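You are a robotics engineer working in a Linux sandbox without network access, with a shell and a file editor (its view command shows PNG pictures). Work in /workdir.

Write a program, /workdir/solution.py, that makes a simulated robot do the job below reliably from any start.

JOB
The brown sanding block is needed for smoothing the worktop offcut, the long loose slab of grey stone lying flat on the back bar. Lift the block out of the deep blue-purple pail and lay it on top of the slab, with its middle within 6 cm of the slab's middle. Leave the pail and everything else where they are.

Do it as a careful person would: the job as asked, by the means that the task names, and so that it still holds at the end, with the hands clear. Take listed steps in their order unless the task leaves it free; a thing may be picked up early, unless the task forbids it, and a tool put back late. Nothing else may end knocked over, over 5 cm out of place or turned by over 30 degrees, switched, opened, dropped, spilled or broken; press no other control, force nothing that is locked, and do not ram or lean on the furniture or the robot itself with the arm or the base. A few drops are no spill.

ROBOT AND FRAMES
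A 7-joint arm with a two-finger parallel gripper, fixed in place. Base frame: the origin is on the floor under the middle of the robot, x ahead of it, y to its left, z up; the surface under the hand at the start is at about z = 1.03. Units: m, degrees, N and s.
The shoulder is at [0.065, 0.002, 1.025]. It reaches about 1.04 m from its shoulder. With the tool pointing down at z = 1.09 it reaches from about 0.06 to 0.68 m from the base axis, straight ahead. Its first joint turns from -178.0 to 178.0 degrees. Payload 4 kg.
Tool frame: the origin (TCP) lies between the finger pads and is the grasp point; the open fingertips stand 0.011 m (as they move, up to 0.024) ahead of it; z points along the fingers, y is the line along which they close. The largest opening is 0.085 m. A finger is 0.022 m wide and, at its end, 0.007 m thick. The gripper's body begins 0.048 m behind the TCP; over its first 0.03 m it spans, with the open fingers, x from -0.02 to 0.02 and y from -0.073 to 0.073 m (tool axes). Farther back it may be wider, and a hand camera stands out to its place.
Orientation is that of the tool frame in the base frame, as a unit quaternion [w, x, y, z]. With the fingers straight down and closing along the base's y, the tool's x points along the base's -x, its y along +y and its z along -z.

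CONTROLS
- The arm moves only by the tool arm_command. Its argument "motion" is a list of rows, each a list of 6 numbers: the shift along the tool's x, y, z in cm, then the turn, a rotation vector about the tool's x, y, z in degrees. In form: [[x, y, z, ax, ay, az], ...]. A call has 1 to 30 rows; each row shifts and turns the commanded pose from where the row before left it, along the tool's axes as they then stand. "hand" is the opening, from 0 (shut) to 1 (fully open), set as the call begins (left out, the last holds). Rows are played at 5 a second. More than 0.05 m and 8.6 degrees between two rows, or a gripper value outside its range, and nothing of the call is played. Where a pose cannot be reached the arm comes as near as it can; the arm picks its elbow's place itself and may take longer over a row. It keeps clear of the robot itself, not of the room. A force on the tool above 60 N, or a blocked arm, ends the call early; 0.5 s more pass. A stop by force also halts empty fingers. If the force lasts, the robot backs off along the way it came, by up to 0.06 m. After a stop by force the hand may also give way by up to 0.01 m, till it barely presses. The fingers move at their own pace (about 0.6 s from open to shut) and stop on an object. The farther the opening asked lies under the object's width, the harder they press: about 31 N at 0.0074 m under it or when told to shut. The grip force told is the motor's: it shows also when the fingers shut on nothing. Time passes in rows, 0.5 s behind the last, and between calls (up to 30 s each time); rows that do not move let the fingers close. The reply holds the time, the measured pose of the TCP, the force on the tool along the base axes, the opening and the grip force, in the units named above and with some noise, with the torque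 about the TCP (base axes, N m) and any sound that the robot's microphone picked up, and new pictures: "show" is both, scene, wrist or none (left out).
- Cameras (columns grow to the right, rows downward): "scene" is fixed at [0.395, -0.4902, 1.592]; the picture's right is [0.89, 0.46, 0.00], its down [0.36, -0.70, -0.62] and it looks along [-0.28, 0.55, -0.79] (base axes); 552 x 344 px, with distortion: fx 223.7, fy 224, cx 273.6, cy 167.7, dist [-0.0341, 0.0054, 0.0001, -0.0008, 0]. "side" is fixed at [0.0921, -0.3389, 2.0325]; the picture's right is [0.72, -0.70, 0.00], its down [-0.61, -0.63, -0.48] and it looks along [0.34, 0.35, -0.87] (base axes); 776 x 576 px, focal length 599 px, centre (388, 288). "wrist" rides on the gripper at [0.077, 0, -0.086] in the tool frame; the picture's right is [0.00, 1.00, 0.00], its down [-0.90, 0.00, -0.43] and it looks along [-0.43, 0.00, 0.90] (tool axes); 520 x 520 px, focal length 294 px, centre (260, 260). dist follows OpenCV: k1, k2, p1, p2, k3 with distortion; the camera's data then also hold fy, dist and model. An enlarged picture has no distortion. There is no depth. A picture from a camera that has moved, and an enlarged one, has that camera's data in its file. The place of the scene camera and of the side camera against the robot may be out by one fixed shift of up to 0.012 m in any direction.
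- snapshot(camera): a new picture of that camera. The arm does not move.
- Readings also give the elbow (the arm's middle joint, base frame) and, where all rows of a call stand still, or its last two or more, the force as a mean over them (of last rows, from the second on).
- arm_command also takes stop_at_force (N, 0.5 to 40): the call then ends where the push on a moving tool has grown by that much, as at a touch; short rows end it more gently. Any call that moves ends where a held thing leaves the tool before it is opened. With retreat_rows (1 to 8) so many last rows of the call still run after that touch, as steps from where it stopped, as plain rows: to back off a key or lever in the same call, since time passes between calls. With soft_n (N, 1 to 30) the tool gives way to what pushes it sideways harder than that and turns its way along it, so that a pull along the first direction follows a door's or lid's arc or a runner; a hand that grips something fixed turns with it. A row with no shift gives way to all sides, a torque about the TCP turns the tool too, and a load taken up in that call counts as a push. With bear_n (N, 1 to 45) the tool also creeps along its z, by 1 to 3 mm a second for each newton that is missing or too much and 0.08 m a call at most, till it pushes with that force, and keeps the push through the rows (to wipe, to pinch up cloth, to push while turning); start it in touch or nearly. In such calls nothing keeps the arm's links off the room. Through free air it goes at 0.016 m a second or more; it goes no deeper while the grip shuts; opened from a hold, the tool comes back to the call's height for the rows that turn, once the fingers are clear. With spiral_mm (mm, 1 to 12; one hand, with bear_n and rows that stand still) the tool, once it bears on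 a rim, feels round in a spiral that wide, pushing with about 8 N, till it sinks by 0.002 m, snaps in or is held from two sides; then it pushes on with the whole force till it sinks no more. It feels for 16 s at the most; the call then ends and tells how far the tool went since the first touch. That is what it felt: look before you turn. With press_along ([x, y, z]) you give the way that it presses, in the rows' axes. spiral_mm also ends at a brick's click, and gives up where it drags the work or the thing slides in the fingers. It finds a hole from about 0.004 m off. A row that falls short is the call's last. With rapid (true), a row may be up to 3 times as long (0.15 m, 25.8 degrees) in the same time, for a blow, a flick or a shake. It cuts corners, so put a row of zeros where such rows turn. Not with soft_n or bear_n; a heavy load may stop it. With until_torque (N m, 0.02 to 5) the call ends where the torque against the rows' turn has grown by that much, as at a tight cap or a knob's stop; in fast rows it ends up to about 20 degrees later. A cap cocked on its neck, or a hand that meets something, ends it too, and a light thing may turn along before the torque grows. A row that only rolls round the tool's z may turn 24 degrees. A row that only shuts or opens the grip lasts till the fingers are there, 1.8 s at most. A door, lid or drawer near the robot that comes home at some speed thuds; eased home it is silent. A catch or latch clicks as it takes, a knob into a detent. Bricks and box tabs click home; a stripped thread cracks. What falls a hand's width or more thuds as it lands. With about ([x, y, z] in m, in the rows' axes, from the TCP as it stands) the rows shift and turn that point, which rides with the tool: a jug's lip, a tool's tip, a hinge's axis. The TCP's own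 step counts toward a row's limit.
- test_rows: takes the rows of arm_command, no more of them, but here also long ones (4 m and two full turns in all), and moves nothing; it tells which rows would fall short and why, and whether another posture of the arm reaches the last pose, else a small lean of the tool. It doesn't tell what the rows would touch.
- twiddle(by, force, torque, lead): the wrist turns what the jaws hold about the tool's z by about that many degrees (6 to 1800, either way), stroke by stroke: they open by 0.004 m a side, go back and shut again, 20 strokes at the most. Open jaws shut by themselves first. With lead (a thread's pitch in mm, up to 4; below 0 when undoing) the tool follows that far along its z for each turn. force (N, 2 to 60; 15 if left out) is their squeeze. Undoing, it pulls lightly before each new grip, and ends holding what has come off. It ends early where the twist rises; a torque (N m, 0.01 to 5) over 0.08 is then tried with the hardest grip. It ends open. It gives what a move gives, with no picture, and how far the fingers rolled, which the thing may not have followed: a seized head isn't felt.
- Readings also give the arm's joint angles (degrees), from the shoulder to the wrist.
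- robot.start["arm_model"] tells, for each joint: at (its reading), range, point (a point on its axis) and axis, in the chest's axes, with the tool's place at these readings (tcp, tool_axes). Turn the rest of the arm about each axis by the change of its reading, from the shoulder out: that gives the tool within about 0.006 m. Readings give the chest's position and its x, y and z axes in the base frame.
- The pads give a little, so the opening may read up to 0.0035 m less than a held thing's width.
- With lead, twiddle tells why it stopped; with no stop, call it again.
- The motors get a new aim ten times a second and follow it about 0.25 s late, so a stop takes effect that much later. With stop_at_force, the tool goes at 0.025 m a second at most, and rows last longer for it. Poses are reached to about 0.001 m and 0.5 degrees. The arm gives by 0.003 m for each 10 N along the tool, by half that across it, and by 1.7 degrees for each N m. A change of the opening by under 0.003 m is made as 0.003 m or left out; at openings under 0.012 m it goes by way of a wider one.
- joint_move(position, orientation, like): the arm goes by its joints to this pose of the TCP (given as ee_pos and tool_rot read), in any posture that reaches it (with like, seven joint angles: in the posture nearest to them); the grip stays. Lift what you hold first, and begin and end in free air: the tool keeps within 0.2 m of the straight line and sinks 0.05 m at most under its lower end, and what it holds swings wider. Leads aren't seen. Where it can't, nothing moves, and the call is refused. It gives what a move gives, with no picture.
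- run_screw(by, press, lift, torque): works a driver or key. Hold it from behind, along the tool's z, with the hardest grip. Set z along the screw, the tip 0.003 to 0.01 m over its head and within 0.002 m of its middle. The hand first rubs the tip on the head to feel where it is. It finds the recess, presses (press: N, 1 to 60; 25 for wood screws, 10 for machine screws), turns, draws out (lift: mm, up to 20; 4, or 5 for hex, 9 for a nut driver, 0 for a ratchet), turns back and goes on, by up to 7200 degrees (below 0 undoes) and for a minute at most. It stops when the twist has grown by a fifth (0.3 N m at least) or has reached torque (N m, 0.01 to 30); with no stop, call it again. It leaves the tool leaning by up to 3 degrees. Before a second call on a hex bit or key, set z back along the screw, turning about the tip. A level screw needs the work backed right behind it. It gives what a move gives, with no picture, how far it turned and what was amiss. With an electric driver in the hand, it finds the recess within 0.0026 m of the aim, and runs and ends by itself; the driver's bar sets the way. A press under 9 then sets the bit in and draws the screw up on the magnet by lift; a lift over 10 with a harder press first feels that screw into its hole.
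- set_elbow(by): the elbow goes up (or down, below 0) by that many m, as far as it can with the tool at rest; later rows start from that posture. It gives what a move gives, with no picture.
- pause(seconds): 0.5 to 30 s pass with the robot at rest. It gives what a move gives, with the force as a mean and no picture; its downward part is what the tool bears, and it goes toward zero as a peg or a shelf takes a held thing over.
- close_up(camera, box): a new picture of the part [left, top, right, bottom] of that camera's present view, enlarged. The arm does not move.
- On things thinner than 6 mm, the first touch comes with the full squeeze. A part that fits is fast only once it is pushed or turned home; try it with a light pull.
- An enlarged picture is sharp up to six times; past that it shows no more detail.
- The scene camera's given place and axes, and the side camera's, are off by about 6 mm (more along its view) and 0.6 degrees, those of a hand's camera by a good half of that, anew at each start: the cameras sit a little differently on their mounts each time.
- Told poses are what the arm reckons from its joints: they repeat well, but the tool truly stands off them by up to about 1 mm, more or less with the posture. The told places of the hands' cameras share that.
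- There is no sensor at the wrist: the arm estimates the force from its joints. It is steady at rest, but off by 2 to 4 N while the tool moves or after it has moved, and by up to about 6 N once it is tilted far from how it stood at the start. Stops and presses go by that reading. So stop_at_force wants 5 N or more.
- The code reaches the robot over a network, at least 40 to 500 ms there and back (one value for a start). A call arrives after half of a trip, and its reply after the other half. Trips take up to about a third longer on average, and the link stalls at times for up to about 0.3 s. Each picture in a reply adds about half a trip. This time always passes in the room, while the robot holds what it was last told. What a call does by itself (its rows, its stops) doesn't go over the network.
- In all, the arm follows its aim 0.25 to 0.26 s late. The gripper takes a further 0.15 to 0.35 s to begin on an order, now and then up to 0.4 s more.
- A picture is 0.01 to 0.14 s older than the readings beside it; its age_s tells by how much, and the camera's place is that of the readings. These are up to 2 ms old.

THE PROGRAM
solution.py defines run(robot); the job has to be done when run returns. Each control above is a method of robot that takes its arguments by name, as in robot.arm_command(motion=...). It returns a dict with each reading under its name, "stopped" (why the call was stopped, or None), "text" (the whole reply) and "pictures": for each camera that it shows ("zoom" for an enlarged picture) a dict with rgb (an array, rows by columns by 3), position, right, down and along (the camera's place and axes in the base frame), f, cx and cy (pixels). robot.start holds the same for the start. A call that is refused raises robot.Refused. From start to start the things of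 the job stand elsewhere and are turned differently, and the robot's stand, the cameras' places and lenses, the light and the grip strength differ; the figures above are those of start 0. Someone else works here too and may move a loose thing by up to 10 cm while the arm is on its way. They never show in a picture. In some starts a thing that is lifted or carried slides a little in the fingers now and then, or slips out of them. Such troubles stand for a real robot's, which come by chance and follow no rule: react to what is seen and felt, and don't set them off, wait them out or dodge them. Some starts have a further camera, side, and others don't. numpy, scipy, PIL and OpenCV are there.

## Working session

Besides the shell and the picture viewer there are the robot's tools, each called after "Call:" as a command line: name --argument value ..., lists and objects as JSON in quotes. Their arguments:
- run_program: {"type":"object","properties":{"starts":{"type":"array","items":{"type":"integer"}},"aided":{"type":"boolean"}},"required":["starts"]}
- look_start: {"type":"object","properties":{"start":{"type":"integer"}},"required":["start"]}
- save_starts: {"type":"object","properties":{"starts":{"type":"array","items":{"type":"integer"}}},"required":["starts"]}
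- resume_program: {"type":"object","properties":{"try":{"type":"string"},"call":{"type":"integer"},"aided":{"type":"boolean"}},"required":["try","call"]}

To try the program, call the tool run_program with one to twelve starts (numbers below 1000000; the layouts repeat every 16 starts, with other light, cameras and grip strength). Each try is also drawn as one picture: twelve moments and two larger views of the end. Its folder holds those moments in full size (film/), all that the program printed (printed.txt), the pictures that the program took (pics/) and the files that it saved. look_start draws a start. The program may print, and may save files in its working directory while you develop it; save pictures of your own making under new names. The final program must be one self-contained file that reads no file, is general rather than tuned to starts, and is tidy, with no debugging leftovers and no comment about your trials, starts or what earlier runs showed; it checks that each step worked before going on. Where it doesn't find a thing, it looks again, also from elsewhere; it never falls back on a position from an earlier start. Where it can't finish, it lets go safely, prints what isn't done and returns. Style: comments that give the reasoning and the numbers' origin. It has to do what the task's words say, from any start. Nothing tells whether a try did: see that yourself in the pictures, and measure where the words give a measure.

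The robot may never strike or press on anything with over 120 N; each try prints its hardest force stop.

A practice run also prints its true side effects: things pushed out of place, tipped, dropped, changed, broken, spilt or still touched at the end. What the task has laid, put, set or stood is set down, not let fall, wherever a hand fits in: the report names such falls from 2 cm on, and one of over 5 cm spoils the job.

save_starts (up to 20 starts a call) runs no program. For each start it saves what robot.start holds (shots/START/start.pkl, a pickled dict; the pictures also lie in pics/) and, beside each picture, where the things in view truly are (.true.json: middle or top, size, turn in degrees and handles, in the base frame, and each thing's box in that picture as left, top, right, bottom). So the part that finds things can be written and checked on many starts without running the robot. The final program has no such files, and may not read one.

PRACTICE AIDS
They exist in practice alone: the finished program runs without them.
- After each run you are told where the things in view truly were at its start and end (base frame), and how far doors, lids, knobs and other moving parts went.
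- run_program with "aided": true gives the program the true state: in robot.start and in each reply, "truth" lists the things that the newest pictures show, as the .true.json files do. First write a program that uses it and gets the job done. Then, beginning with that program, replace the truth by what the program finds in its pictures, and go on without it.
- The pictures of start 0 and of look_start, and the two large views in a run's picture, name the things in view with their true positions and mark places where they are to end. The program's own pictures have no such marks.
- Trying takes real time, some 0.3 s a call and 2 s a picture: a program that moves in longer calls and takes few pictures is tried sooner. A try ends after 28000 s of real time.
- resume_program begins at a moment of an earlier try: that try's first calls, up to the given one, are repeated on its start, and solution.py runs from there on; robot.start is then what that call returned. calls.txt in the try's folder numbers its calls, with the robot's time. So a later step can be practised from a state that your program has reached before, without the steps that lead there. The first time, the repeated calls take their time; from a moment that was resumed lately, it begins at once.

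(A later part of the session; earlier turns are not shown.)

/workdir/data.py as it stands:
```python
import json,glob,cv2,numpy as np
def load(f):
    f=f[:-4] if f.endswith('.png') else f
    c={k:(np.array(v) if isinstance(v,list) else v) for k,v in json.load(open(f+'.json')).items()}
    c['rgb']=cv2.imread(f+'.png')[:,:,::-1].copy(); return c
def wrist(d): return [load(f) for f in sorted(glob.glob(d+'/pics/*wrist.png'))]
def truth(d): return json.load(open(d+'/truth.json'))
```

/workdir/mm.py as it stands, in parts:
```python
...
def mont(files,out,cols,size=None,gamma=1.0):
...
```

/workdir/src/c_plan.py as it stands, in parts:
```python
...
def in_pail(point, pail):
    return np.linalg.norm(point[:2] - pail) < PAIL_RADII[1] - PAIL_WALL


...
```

View /workdir/my/a.png

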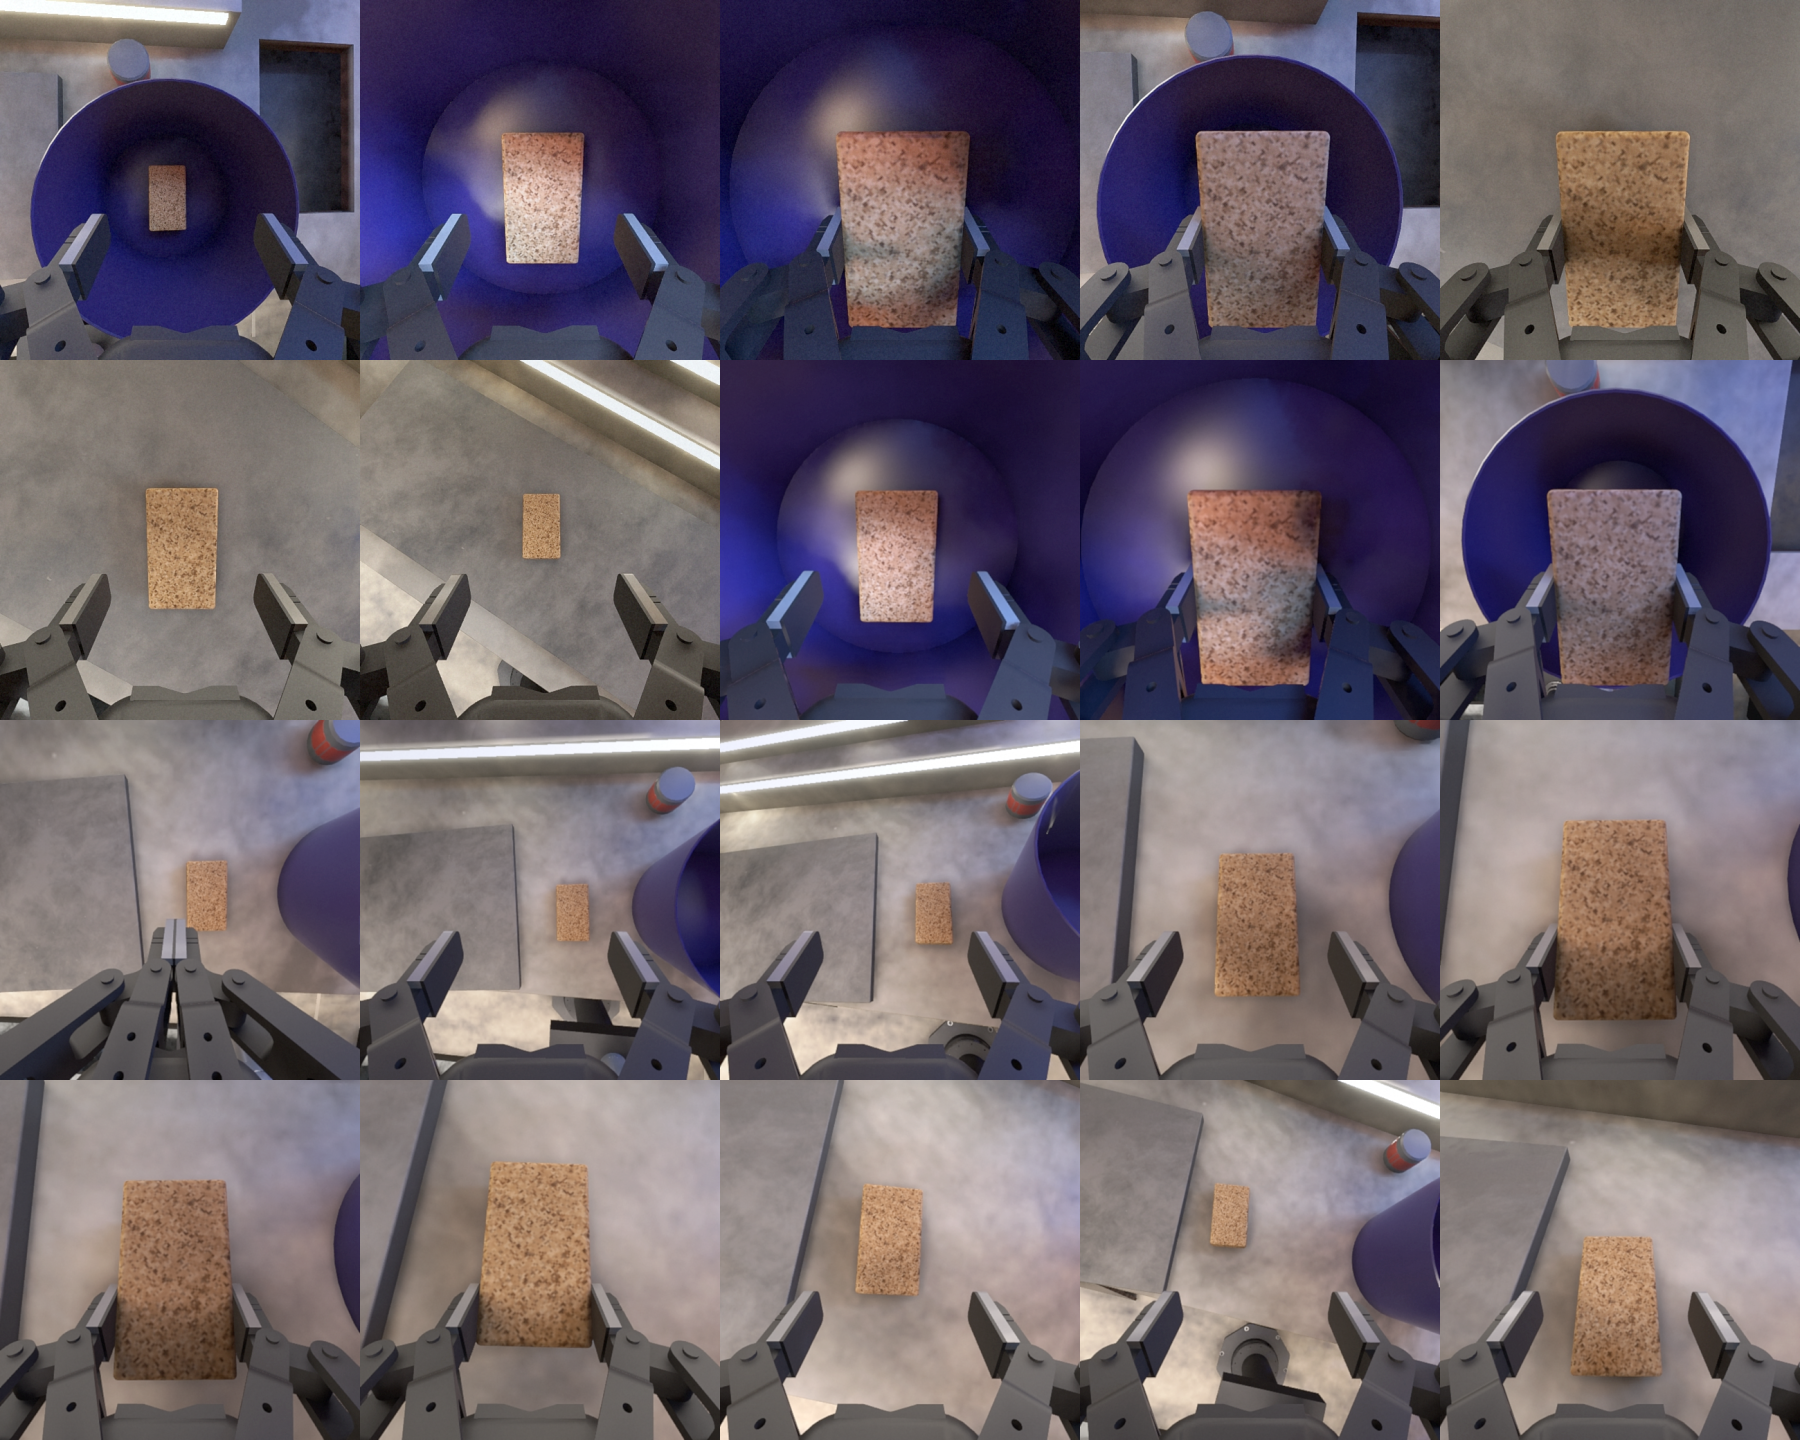

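```bash
cd /workdir && mkdir -p old && cp -r src old/src1 && rm src/*.py && cat > src/a_head.py <<'EOF'
"""Lift the sanding block out of the pail and lay it on the middle of the stone slab.

The job runs in rounds. Each round finds pail, slab and block afresh with the hand camera,
takes the block from wherever it lies and sets it down on the slab. The job is done when a
round finds the block lying flat at the slab's middle, where the round before set it down.
A slip, a thing that was moved, and a middle that only a second, more slanted grip can
reach are thus all dealt with in the same way: by one more round.

Lengths are in m and angles in degrees, in the base frame unless another is named.
"""
from dataclasses import dataclass, replace
from itertools import product

import cv2
import numpy as np
from scipy.optimize import least_squares
from scipy.spatial.transform import Rotation

# The things' own sizes. Where they stand is always taken from the pictures.
BAR_Z = 1.03                                  # the surface under the hand
SLAB_SIZE = np.array([0.34, 0.84])
SLAB_Z = BAR_Z + 0.02
BLOCK_SIZE = np.array([0.11, 0.062, 0.03])
RIM_Z = BAR_Z + 0.18
PAIL_FLOOR_Z = BAR_Z + 0.004
PAIL_RADII = (0.11, 0.13)                     # outside, at the foot and at the rim
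PAIL_WALL = 0.009                             # the wall, and what it may lack of being round

# The arm, as its model gives it.
SHOULDER = np.array([0.06, 0.0, 1.025])
UPPER_ARM, FOREARM, WRIST_TO_TCP = 0.421, 0.314, 0.31
REACH = 0.718                                 # shoulder to wrist, with the elbow still bent by 25 degrees
WRIST_BEND = 112.0                            # some degrees short of the joint's stop
FULL_GAP = 0.085
UP = np.array([0.0, 0.0, 1.0])


def direction(degrees):
    return np.array([np.cos(np.radians(degrees)), np.sin(np.radians(degrees)), 0.0])


def bearing(point):
    """The way a point lies from the shoulder, seen from above."""
    return np.degrees(np.arctan2(point[1] - SHOULDER[1], point[0] - SHOULDER[0]))


def wrap(degrees):
    return (degrees + 180.0) % 360.0 - 180.0


def about(axis, degrees):
    return Rotation.from_euler(axis, degrees, degrees=True)


def tool_turn(heading, tilt):
    """Fingers down with the camera on the heading's side, then tilted to point that way."""
    return about("z", heading) * about("x", 180) * about("y", tilt)


def box_points(x, y, z):
    """Points at most 0.015 apart along the edges of the box that spans these three ranges."""
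    axes = [np.linspace(a, b, int(np.ceil((b - a) / 0.015)) + 1) for a, b in (x, y, z)]
    grid = np.stack(np.meshgrid(*axes), -1).reshape(-1, 3)
    on_face = np.isclose(grid, grid.min(0)) | np.isclose(grid, grid.max(0))
    return grid[on_face.sum(1) >= 2]


@dataclass
class Pose:
    position: np.ndarray
    turn: Rotation

    def apply(self, points):
        return self.position + self.turn.apply(points)

    def __mul__(self, other):
        return replace(other, position=self.apply(other.position), turn=self.turn * other.turn)

    def inverse(self):
        return Pose(-self.turn.inv().apply(self.position), self.turn.inv())

    def shifted(self, by):
        return replace(self, position=self.position + by)

    def near(self, other, distance, degrees):
        return (np.linalg.norm(self.position - other.position) < distance
                and (self.turn.inv() * other.turn).magnitude() < np.radians(degrees))


@dataclass
class Block(Pose):
    """The block's middle and axes: z stands on its upper face, y runs across that face."""
    size: np.ndarray

    @property
    def points(self):
        return self.apply(box_points(*np.outer(self.size / 2, [-1, 1])))

    @property
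    def slant(self):
        return np.degrees(np.arccos(np.clip(self.turn.apply(UP)[2], -1, 1)))

    @property
    def on_edge(self):
        return self.size[2] > BLOCK_SIZE[2]


@dataclass
class Slab:
    centre: np.ndarray
    yaw: float

    def margin(self, points):
        """How far points lie inside the slab's outline; below 0 outside it."""
        axes = np.array([direction(self.yaw)[:2], direction(self.yaw + 90)[:2]])
        return np.min(SLAB_SIZE / 2 - np.abs((points[..., :2] - self.centre) @ axes.T), axis=-1)
EOF
cat > src/b_see.py <<'EOF'


# ---------------------------------------------------------------- seeing

class View:
    """A picture of the hand camera, with the geometry that ties it to the base frame."""

    def __init__(self, picture, holding=False):
        self.rgb = picture["rgb"]
        self.origin = np.array(picture["position"])
        self.axes = np.array([picture["right"], picture["down"], picture["along"]])
        self.focal = picture["f"]
        self.middle = np.array([picture["cx"], picture["cy"]])
        # Differences of logarithms depend neither on the brightness nor on the colour cast.
        self.log = np.log(cv2.GaussianBlur(self.rgb.astype(np.float32), (0, 0), 0.8) + 8.0)
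        # The palm fills the picture's foot, and the open fingers stand in its lower corners.
        rows, columns = np.indices(self.rgb.shape[:2])
        aside, below = np.abs(columns - self.middle[0]) / self.focal, (rows - self.middle[1]) / self.focal
        self.free = below <= 0.6
        if not holding:
            self.free &= ~((aside > 0.28) & (below > 0.1) & (aside < 0.46 + 1.2 * below))

    def project(self, points):
        local = (points - self.origin) @ self.axes.T
        return self.middle + self.focal * local[..., :2] / np.maximum(local[..., 2:], 1e-3)

    def on_level(self, pixels, z):
        rays = (np.asarray(pixels) - self.middle) / self.focal @ self.axes[:2] + self.axes[2]
        return self.origin + rays * (z - self.origin[2]) / np.minimum(rays[..., 2:], -1e-3)

    def level_grid(self, z, cell):
        """Points that cover a level square of 1.2 m round the picture's free part."""
        steps = np.arange(-round(0.6 / cell), round(0.6 / cell) + 1) * cell
        middle = self.on_level(self.middle - [0, 0.2 * self.focal], z)
        return middle + np.stack(np.meshgrid(steps, steps, [0.0], indexing="ij"), -1)[:, :, 0]


def sample(image, pixels):
    pixels = pixels.astype(np.float32)
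    return cv2.remap(image.astype(np.float32), pixels[..., 0], pixels[..., 1], cv2.INTER_LINEAR)


def disc(radius):
    return cv2.getStructuringElement(cv2.MORPH_ELLIPSE, (2 * radius + 1,) * 2)


def filled(shape, polygon):
    return cv2.fillPoly(np.zeros(shape, np.uint8), [np.round(polygon).astype(np.int32)], 1) > 0


def find_pail(view):
    """The pail's middle and a score: the share of a rim-sized ring that is purple inside only."""
    cell = 0.003
    points = view.level_grid(RIM_Z, cell)
    pixels = view.project(points)
    purple = sample(view.log @ np.float32([0.4, -1.4, 1.0]), pixels)   # blue and some red, against green
    purple[sample(view.free, pixels) < 0.99] = np.nan
    border = int(PAIL_RADII[1] / cell) + 4
    width = len(points) - 2 * border

    def at(radius, angle):
        x, y = np.round(radius / cell * direction(angle)[:2]).astype(int) + border
        return purple[x:x + width, y:y + width]

    angles = range(0, 360, 5)
    rises = (at(PAIL_RADII[1] - 0.005, a) - at(PAIL_RADII[1] + 0.006, a) for a in angles)
    score = sum(np.nan_to_num(np.clip(rise / 0.25, -1, 1)) for rise in rises) / len(angles)
    return points[border:-border, border:-border][score >= score.max() - 0.03].mean(0)[:2], score.max()


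def beside_pail(view, pail):
    """The part of a picture that neither the hand nor the pail covers."""
    ring = np.array([direction(a) for a in range(0, 360, 6)])
    points = np.vstack([np.r_[pail, z] + radius * ring for z, radius in zip((BAR_Z, RIM_Z), PAIL_RADII)])
    outline = cv2.convexHull(np.clip(view.project(points), -1e4, 1e4).astype(np.float32))[:, 0]
    free = view.free & ~filled(view.free.shape, outline)
    return cv2.erode(free.astype(np.uint8), disc(4), borderType=cv2.BORDER_CONSTANT, borderValue=0)


def slab_scores(views, usable, yaw):
    """For each place on the bar, how well a slab turned by yaw fits there.

    Slab and bar are much the same grey, so the slab is told by its outline: all four sides
    show as straight edges at the height of its top, and no edge crosses the top itself.
    """
    cell = 0.004
    half = np.round(SLAB_SIZE / 2 / cell).astype(int)
    # The slab's middle is sought over all that the arm reaches, 0.5 by 0.75 each way.
    xs, ys = (np.arange(-n, n + 1) * cell for n in half + np.round(np.array([0.5, 0.75]) / cell).astype(int))
    flat = np.stack(np.meshgrid(xs, ys, [0.0], indexing="ij"), -1)[:, :, 0]
    points = [0.55, 0.3, SLAB_Z] + flat @ about("z", yaw).as_matrix().T
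    edges, looks = np.zeros((2,) + flat.shape[:2], np.float32), np.zeros(flat.shape[:2], np.float32)
    for view, mask in zip(views, usable):
        pixels = view.project(points)
        image, seen = sample(view.log, pixels), sample(mask, pixels) > 0.99
        looks += seen
        for axis, stretch in enumerate(((15, 1), (1, 15))):
            # Taken over 6 cm of its length, the stone's mottle stays under about 1 % a cell.
            step = cv2.blur(np.gradient(image, axis=axis) * seen[..., None], stretch)
            edges[axis] += np.clip((np.abs(step).max(-1) - 0.012) / 0.02, 0, 1) * seen
    edges /= np.maximum(looks, 1)
    long_side = cv2.blur(cv2.dilate(edges[0], np.ones((3, 1))), (2 * half[1] - 5, 1))
    short_side = cv2.blur(cv2.dilate(edges[1], np.ones((1, 3))), (1, 2 * half[0] - 5))
    within = cv2.blur(edges[0] + edges[1], (2 * half[1] - 15, 2 * half[0] - 15))

    def at(image, x=0, y=0):
        return image[half[0] + x:image.shape[0] - half[0] + x, half[1] + y:image.shape[1] - half[1] + y]

    sides = at(long_side, x=-half[0]) + at(long_side, x=half[0]) + at(short_side, y=-half[1]) + at(short_side, y=half[1])
    return at(points)[..., :2], sides / 4 - 3 * at(within)


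def find_slab(views, pail):
    """The slab, or None unless one place fits well and clearly better than any other."""
    usable = [beside_pail(view, pail) for view in views]
    # The slab is twice as long as the bar is deep, so it lies roughly along it.
    fits = [(*slab_scores(views, usable, yaw), yaw) for yaw in np.arange(-30.0, 30.1, 1.5)]
    places, scores, yaw = max(fits, key=lambda fit: fit[1].max())
    centre = places[np.unravel_index(scores.argmax(), scores.shape)]
    rival = max(s[np.linalg.norm(p - centre, axis=-1) > 0.04].max() for p, s, _ in fits)
    return Slab(centre, yaw) if scores.max() > max(0.35, rival + 0.08) else None
EOF
cat > src/b_block.py <<'EOF'


def brown_patches(view):
    """Middle and yaw of each solid patch of about the block's size that is browner than its surroundings."""
    cell = 0.003
    points = view.level_grid(SLAB_Z + 0.02, cell)
    pixels = view.project(points)
    seen = sample(view.free, pixels) > 0.99
    image = sample(cv2.GaussianBlur(view.log, (0, 0), 1.0), pixels)
    patches = []
    # Red against blue finds it on grey stone; more weight on red finds it in the dark pail.
    # The light decides which contrast cuts it out cleanly, so a range of them is tried.
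    for red_weight, contrasts in ((1.0, (0.15, 0.25, 0.4, 0.6, 0.8)), (2.0, (0.4, 0.8, 1.3, 1.8))):
        brown = np.where(seen, red_weight * image[..., 0] - image[..., 2], -9).astype(np.float32)
        raised = cv2.morphologyEx(brown, cv2.MORPH_TOPHAT, disc(16))   # keeps what is under 0.1 wide
        for contrast in contrasts:
            mask = cv2.morphologyEx((raised > contrast).astype(np.uint8), cv2.MORPH_OPEN, disc(2))
            for line in cv2.findContours(mask, cv2.RETR_EXTERNAL, cv2.CHAIN_APPROX_NONE)[0]:
                (column, row), sides, angle = cv2.minAreaRect(line)
                area = cv2.contourArea(line)
                # From two thirds of the block's smallest face to a little over its largest.
                if area * cell**2 < 0.0012 or not 0.05 < max(sides) * cell < 0.15 or min(sides) * cell > 0.095:
                    continue
                solid = area / (sides[0] * sides[1])
                red, green, blue = np.median(image[filled(seen.shape, line)], axis=0)
                if solid > 0.7 and red > blue and 0.05 < red - green < 0.75:   # brown, not red
                    patches.append((solid, points[round(row), round(column)], 90 * (sides[0] > sides[1]) - angle))
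    distinct = []
    for _, centre, yaw in sorted(patches, key=lambda patch: -patch[0]):
        if all(np.linalg.norm(centre - other) > 0.012 for other, _ in distinct):
            distinct.append((centre, yaw))
    return distinct


def top_edges(block):
    """The upper face's outline as 16 pieces of 8 points, and the way outward from each piece."""
    corners = block.apply(np.array([[1, 1, 1], [-1, 1, 1], [-1, -1, 1], [1, -1, 1]]) * block.size / 2)
    along = np.linspace(0.08, 0.92, 32)[:, None]   # the corners are rounded
    points = np.array([a + along * (b - a) for a, b in zip(corners, np.roll(corners, -1, 0))])
    outward = block.turn.apply([[0, 1, 0], [-1, 0, 0], [0, -1, 0], [1, 0, 0]])
    return points.reshape(16, 8, 3), np.repeat(outward, 4, axis=0)


def edge_marks(view, block, search):
    """For each piece of the outline: the pixel where it shows, if it is in view, if an edge is there."""
    points, outward = top_edges(block)
    shifts = np.linspace(-search, search, 41)
    sight = view.origin - points.mean(1)
    pixel = np.linalg.norm(sight[0]) / view.focal
    gap = max(1.5 * pixel, search / 6, 0.0012)

    def profile(image, extra):
        moved = points[:, :, None] + outward[:, None, None] * (shifts + extra)[:, None]
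        return sample(image, view.project(moved.reshape(128, 41, 3))).reshape(16, 8, 41, -1).mean(1)

    # Beyond the edge lies the block's own side, which is darker, or the ground, which is less red.
    side_shows = (sight * outward).sum(1) / (sight @ block.turn.apply(UP)) * block.size[2] > 2.5 * pixel
    weights = np.where(side_shows[:, None], [1.0, 0.0, -0.2], [1.3, 0.0, -1.0])
    inner = profile(view.rgb, -gap)
    drop = ((inner - profile(view.rgb, gap)) * weights[:, None]).sum(-1)
    best = np.arange(16), np.argmax(drop * (1 - 0.3 * (shifts / search)**2), axis=1)
    seen = profile(view.free, 0.0)[best][:, 0] > 0.99
    marks = view.project(points.mean(1) + outward * shifts[best[1], None])
    return marks, seen, seen & (drop[best] > 0.1 * inner[best][:, 0] + 3)


def fit_block(views, guess, slide_only=False):
    """Move the guess till its outline lies on the edges in the pictures.

    Gives the block and the fit's quality: the share of the outline that lies on an edge,
    with half of the weight on the worst side. With slide_only, height and slant are kept.
    """
    def posed(change):
        return Block(guess.position + change[:3], Rotation.from_rotvec(change[3:6]) * guess.turn, guess.size)

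    def misses(change):
        points, _ = top_edges(posed(change))
        result = []
        for view, (marks, _, found) in zip(views, sightings):
            start, end = view.project(points[:, 0]), view.project(points[:, -1])
            normal = (end - start)[:, ::-1] * [1, -1] / np.linalg.norm(end - start, axis=1, keepdims=True)
            result.append((((marks - start) * normal).sum(1) - change[6]) * found)
        return np.concatenate(result)

    # The unknowns are shift, turn, and the pixels by which blur swells the outline.
    # Each is pulled toward the guess, in pixels per unit.
    pull = np.array([1, 1, 1e4, 1e3, 1e3, 0.1, 1] if slide_only else [1, 1, 30, 2, 2, 0.1, 1.5])
    change = np.zeros(7)
    for search in (0.018, 0.012, 0.006, 0.004):
        sightings = [edge_marks(view, posed(change), search) for view in views]
        change = least_squares(lambda c: np.r_[misses(c), pull * c], change, loss="soft_l1",
                               x_scale=[0.01] * 3 + [0.2] * 3 + [5]).x
    block = posed(change)
    seen, found = (np.concatenate([sighting[i] for sighting in sightings]) for i in (1, 2))
    pixel = np.repeat([np.linalg.norm(block.position - view.origin) / view.focal for view in views], 16)
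    agree = found & (np.abs(misses(change)) < np.maximum(1.3, 0.0015 / pixel))
    sides = agree.reshape(-1, 4, 4).sum((0, 2)) / np.maximum(seen.reshape(-1, 4, 4).sum((0, 2)), 2)
    return block, (sides.mean() + sides.min()) / 2


def find_block(views):
    """The best fit, with its quality, to any brown patch of the last view, with any face up."""
    best = None, 0.0
    for (centre, yaw), order in product(brown_patches(views[-1]), ([0, 1, 2], [0, 2, 1], [1, 2, 0])):
        size = BLOCK_SIZE[order]
        top = views[-1].on_level(views[-1].project(centre), (BAR_Z + SLAB_Z) / 2 + size[2])
        block, quality = fit_block(views, Block(top - size[2] / 2 * UP, about("z", yaw), size))
        # It has to rest on the bar or the slab; a single view misjudges heights by up to 0.02.
        if quality > best[1] and BAR_Z - 0.025 < block.points[:, 2].min() < SLAB_Z + 0.025:
            best = block, quality
    return best


def settled(block, views, pail, slab):
    """The block put level on what bears it, unless it truly leans.

    Two views give the slant to about 4 degrees; with one end on the slab it leans by 10 or more.
    """
    if block.slant > 7:
        return block
    margin = slab.margin(block.position)
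    on_slab = margin > 0 if abs(margin) > 0.025 else block.position[2] - block.size[2] / 2 > (BAR_Z + SLAB_Z) / 2
    ground = PAIL_FLOOR_Z if in_pail(block.position, pail) else SLAB_Z if on_slab else BAR_Z
    length = block.turn.apply([1.0, 0.0, 0.0])
    level = Block(np.r_[block.position[:2], ground + block.size[2] / 2],
                  about("z", np.degrees(np.arctan2(length[1], length[0]))), block.size)
    return fit_block(views, level, slide_only=True)[0]


def find_load(view, tool, load):
    """The held block in the tool's frame, or None. It may have swung or slid between the pads."""
    for swing, slide in product((0, 15, -15, 30, -30, 50, -50), (0.0, 0.012)):
        moved = Pose(slide * UP, about("y", swing)) * load
        block, quality = fit_block([view], tool * moved)
        seen = tool.inverse() * block
        if quality >= SURE and abs(seen.position[1]) < 0.012:
            return seen
    return None
EOF
cat > t_load.py <<'EOF'
import time
exec(open('src/a_head.py').read()+open('src/b_see.py').read()+open('src/b_block.py').read())
SURE=0.75
from data import *
np.set_printoptions(precision=3,suppress=True)
for d in ('runs/004_start10','runs/004_start6'):
    log=json.load(open(d+'/log.json')); W=wrist(d)[1:]
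    for (tag,T,gap),c in zip(log,W):
        if not 0.055<gap<0.07: continue
        v=View(c,True); b=T['sanding block']
        y=v.axes[0]; z=0.9026*v.axes[2]-0.4305*v.axes[1]; R=Rotation.from_matrix(np.c_[np.cross(y,z),y,z]); tool=Pose(v.origin-R.apply([0.077,0,-0.086]),R)
        tilt=np.degrees(np.arccos(-z[2]))
        if tag=='shut':
            load=tool.inverse()*Block(np.array(b['centre']),about('z',b['yaw']),BLOCK_SIZE)
        t=time.time(); B,q=fit_block([v],tool*load); L=find_load(v,tool,load)
        print(d,tag,round(q,2),None if L is None else (np.round(((tool*L).position-b['centre'])*1000),round((tool*L).slant,1),b['tilt']),round(time.time()-t,1))
EOF
python3 t_load.py; python3 -c "
import pickle;s=pickle.load(open('shots/0/start.pkl','rb'));print(s['arm_model']); print(s.keys())"
```

```text
runs/004_start10 shut 0.33 None 1.1
runs/004_start10 up 0.38 None 1.0
runs/004_start10 over 0.38 None 1.1
runs/004_start6 shut 0.33 None 0.9
runs/004_start6 up 0.38 None 1.0
runs/004_start6 shut 0.84 (array([ 2.,  4., -0.]), np.float64(2.3), 0) 0.1
runs/004_start6 up 0.53 None 0.9
runs/004_start6 over 0.84 (array([ 2.,  4., -2.]), np.float64(9.4), 9) 0.1
runs/004_start6 shut 0.38 None 0.6
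runs/004_start6 up 0.38 None 0.6
runs/004_start6 over 1.0 (array([ 0.,  4., -2.]), np.float64(11.2), 12) 0.1
runs/004_start6 shut 1.0 (array([ 0.,  4., -2.]), np.float64(3.1), 0) 0.1
runs/004_start6 up 1.0 (array([ 0.,  5., -2.]), np.float64(2.8), 1) 0.1
{'at': [107.95, -24.68, 71.78, 73.98, 25.33, 112.02, 152.21], 'range': [[-175.0, 175.0], [-126.0, 126.0], [-175.0, 175.0], [2.0, 145.0], [-175.0, 175.0], [-117.0, 117.0], [-175.0, 175.0]], 'point': [[0.06, 0.0, -0.1284], [0.0651, 0.0017, 0.0], [0.0982, -0.0799, 0.1912], [0.1217, -0.1589, 0.3849], [0.289, -0.0643, 0.4658], [0.3758, -0.0185, 0.5057], [0.3759, -0.0182, 0.3382]], 'axis': [[0.0, 0.0, 1.0], [-0.9513, -0.3082, 0.0], [-0.1287, 0.3972, -0.9087], [-0.5634, 0.7248, 0.3966], [-0.8199, -0.4315, -0.3763], [-0.4658, 0.8849, 0.0003], [-0.0012, -0.0009, 1.0]], 'slides': [False, False, False, False, False, False, False], 'tcp': [0.3761, -0.018, 0.1962], 'tool_axes': [[-1.0, 0.0005, -0.0012], [0.0005, 1.0, 0.0009], [0.0012, 0.0009, -1.0]]}
dict_keys(['stopped', 'text', 'time', 'ee_pos', 'tool_rot', 'contact_force', 'ft_torque', 'finger_gap', 'gripper_force', 'joint angles', 'elbow', 'chest position', 'chest axes', 'pictures', 'arm_model'])
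```

```bash
cd /workdir && cat > t_load.py <<'EOF'
import time
exec(open('src/a_head.py').read()+open('src/b_see.py').read()+open('src/b_block.py').read())
SURE=0.75
from data import *; from mm import mont
np.set_printoptions(precision=3,suppress=True)
ims=[]
for d in ('runs/004_start10','runs/004_start6'):
    log=json.load(open(d+'/log.json')); W=wrist(d)[1:]
    for (tag,T,gap),c in zip(log,W):
        if not 0.055<gap<0.07: continue
        v=View(c,True); b=T['sanding block']
        y=v.axes[0]; z=0.9026*v.axes[2]-0.4305*v.axes[1]; R=Rotation.from_matrix(np.c_[np.cross(y,z),y,z]); tool=Pose(v.origin-R.apply([0.077,0,-0.086]),R)
        tilt=np.degrees(np.arccos(-z[2]))
        if tag=='shut':
            load=tool.inverse()*Block(np.array(b['centre']),about('z',b['yaw']),BLOCK_SIZE)
        t=time.time(); B,q=fit_block([v],tool*load); L=find_load(v,tool,load)
        print(d,tag,round(q,2),np.round((B.position-b['centre'])*1000),round(B.slant,1),b['tilt'],L is not None,round(time.time()-t,1))
        im=c['rgb'][:,:,::-1].copy(); m,s,f=edge_marks(v,B,0.004)
        P=v.project(B.apply(np.array([[1,1,1],[-1,1,1],[-1,-1,1],[1,-1,1]])*B.size/2)); cv2.polylines(im,[P.astype(np.int32)],True,(255,255,0),1)
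        for a,ss,ff in zip(m,s,f): cv2.circle(im,tuple(int(x) for x in a),3,(0,255,0) if ff else (0,0,255) if ss else (255,0,0),-1)
        ims.append(im[100:,100:420])
mont(ims,'my/a.png',5)
EOF
python3 t_load.py
```

```text
runs/004_start10 shut 0.33 [-1. -4. 13.] 21.5 0 False 1.0
runs/004_start10 up 0.38 [ 3. -1. -1.] 11.1 10 False 0.9
runs/004_start10 over 0.38 [1. 2. 6.] 22.8 0 False 1.1
runs/004_start6 shut 0.33 [ 0.  2. 12.] 22.5 0 False 0.9
runs/004_start6 up 0.38 [ 5.  5. -3.] 2.8 2 False 1.0
runs/004_start6 shut 0.84 [ 2.  4. -0.] 2.3 0 True 0.1
runs/004_start6 up 0.53 [ 2.  3. -1.] 3.0 0 False 0.9
runs/004_start6 over 0.84 [ 2.  4. -2.] 9.4 9 True 0.1
runs/004_start6 shut 0.38 [ 1.  4. -1.] 2.6 0 False 0.6
runs/004_start6 up 0.38 [ 1.  4. -1.] 2.2 1 False 0.6
runs/004_start6 over 1.0 [ 0.  4. -2.] 11.2 12 True 0.1
runs/004_start6 shut 1.0 [ 0.  4. -2.] 3.1 0 True 0.1
runs/004_start6 up 1.0 [ 0.  5. -2.] 2.8 1 True 0.1
```

View /workdir/my/a.png

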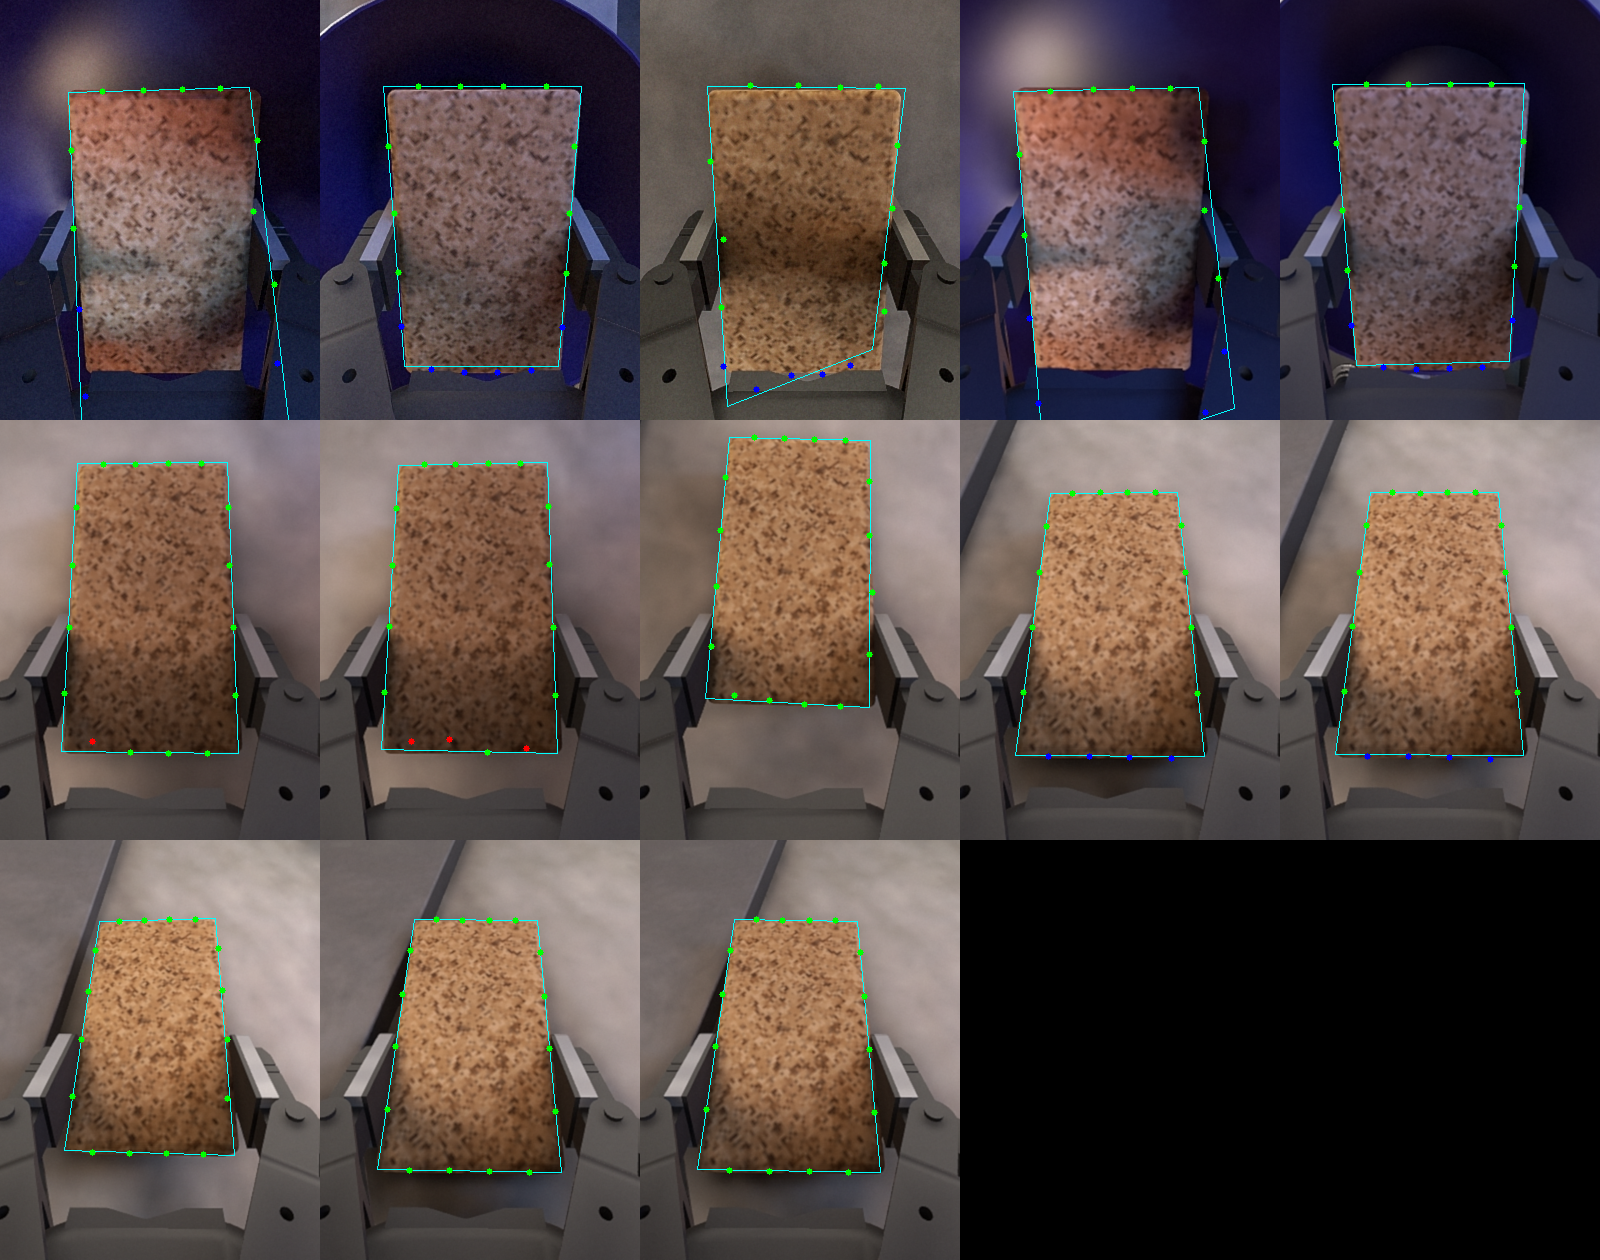

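```bash
cd /workdir && python3 - <<'EOF'
s=open('src/b_block.py').read()
a=s.index('def fit_block'); b=s.index('    def misses')
s=s[:a]+'''# A fit's unknowns are shift and turn in the block's axes, and the pixels by which blur swells
# the outline. Each is pulled toward the guess, in pixels per unit; a hard pull holds it.
ANYHOW = np.array([1, 1, 30, 2, 2, 0.1, 1.5])
SLIDING = np.array([1, 1, 1e4, 1e3, 1e3, 0.1, 1])
BETWEEN_PADS = np.array([30, 300, 30, 1e3, 2, 100, 1.5])
SURE = 0.75   # the quality that other brown things, having at most three of the sides, cannot reach


def fit_block(views, guess, pull):
    """Move the guess till its outline lies on the edges in the pictures.

    Gives the block, and for each of its four sides the share that lies on an edge.
    """
    def posed(change):
        moved = guess * Pose(change[:3], Rotation.from_rotvec(change[3:6]))
        return Block(moved.position, moved.turn, guess.size)

'''+s[b:]
a=s.index('    # The unknowns are shift, turn'); b=s.index('    change = np.zeros(7)')
s=s[:a]+s[b:]
s=s.replace('''    sides = agree.reshape(-1, 4, 4).sum((0, 2)) / np.maximum(seen.reshape(-1, 4, 4).sum((0, 2)), 2)
    return block, (sides.mean() + sides.min()) / 2
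''','''    return block, agree.reshape(-1, 4, 4).sum((0, 2)) / np.maximum(seen.reshape(-1, 4, 4).sum((0, 2)), 2)
''')
s=s.replace('''        block, quality = fit_block(views, Block(top - size[2] / 2 * UP, about("z", yaw), size))
''','''        block, sides = fit_block(views, Block(top - size[2] / 2 * UP, about("z", yaw), size), ANYHOW)
        quality = (sides.mean() + sides.min()) / 2
''')
s=s.replace('fit_block(views, level, slide_only=True)[0]','fit_block(views, level, SLIDING)[0]')
a=s.index('def find_load')
s=s[:a]+'''def follow_block(view, guesses, pull):
    """The block near the first of the guesses that fits, or None. The hand may hide or shade one side."""
    for guess in guesses:
        block, sides = fit_block([view], guess, pull)
        if np.sort(sides)[1:].mean() >= SURE:
            return block
    return None


def find_load(view, tool, load):
    """The held block in the tool's frame, or None. It may have swung or slid between the pads."""
    guesses = (tool * Pose(slide * UP, about("y", swing)) * load
               for swing, slide in product((0, 15, -15, 30, -30, 50, -50), (0.0, 0.012)))
    block = follow_block(view, guesses, BETWEEN_PADS)
    return block and tool.inverse() * block
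'''
open('src/b_block.py','w').write(s)
s=open('src/b_see.py').read()
s=s.replace('''        self.free = below <= 0.6
        if not holding:
            self.free &= ~((aside > 0.28) & (below > 0.1) & (aside < 0.46 + 1.2 * below))
''','''        fingers = (below > 0.6) | ((aside > 0.28) & (below > 0.1) & (aside < 0.46 + 1.2 * below))
        self.free = below < 0.68 if holding else ~fingers
''')
open('src/b_see.py','w').write(s)
s=open('t_load.py').read()
s=s.replace("B,q=fit_block([v],tool*load)","B,q=fit_block([v],tool*load,BETWEEN_PADS)").replace("round(q,2)","q")
open('t_load.py','w').write(s)
EOF
python3 t_load.py
```

```text
runs/004_start10 shut [1. 0. 1. 1.] [ 1. -2. -1.] 0.2 0 True 0.1
runs/004_start10 up [1. 0. 1. 1.] [ 2. -1. -1.] 9.8 10 True 0.1
runs/004_start10 over [1. 0. 1. 1.] [ 2. -0. -1.] 0.3 0 True 0.1
runs/004_start6 shut [1. 0. 1. 1.] [ 3.  4. -1.] 0.4 0 True 0.1
runs/004_start6 up [1. 0. 1. 1.] [ 4.  4. -1.] 2.2 2 True 0.1
runs/004_start6 shut [1.   0.75 1.   1.  ] [2. 4. 0.] 2.1 0 True 0.1
runs/004_start6 up [1.   0.25 1.   1.  ] [ 1.  4. -0.] 2.1 0 True 0.1
runs/004_start6 over [1. 1. 1. 1.] [ 1.  4. -2.] 7.9 9 True 0.1
runs/004_start6 shut [1. 1. 1. 1.] [ 0.  4. -1.] 3.1 0 True 0.1
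runs/004_start6 up [1. 1. 1. 1.] [ 0.  4. -1.] 2.9 1 True 0.1
runs/004_start6 over [1. 1. 1. 1.] [ 0.  4. -2.] 7.8 12 True 0.1
runs/004_start6 shut [1. 1. 1. 1.] [ 0.  4. -2.] 3.0 0 True 0.1
runs/004_start6 up [1. 1. 1. 1.] [ 0.  5. -2.] 2.7 1 True 0.1
```

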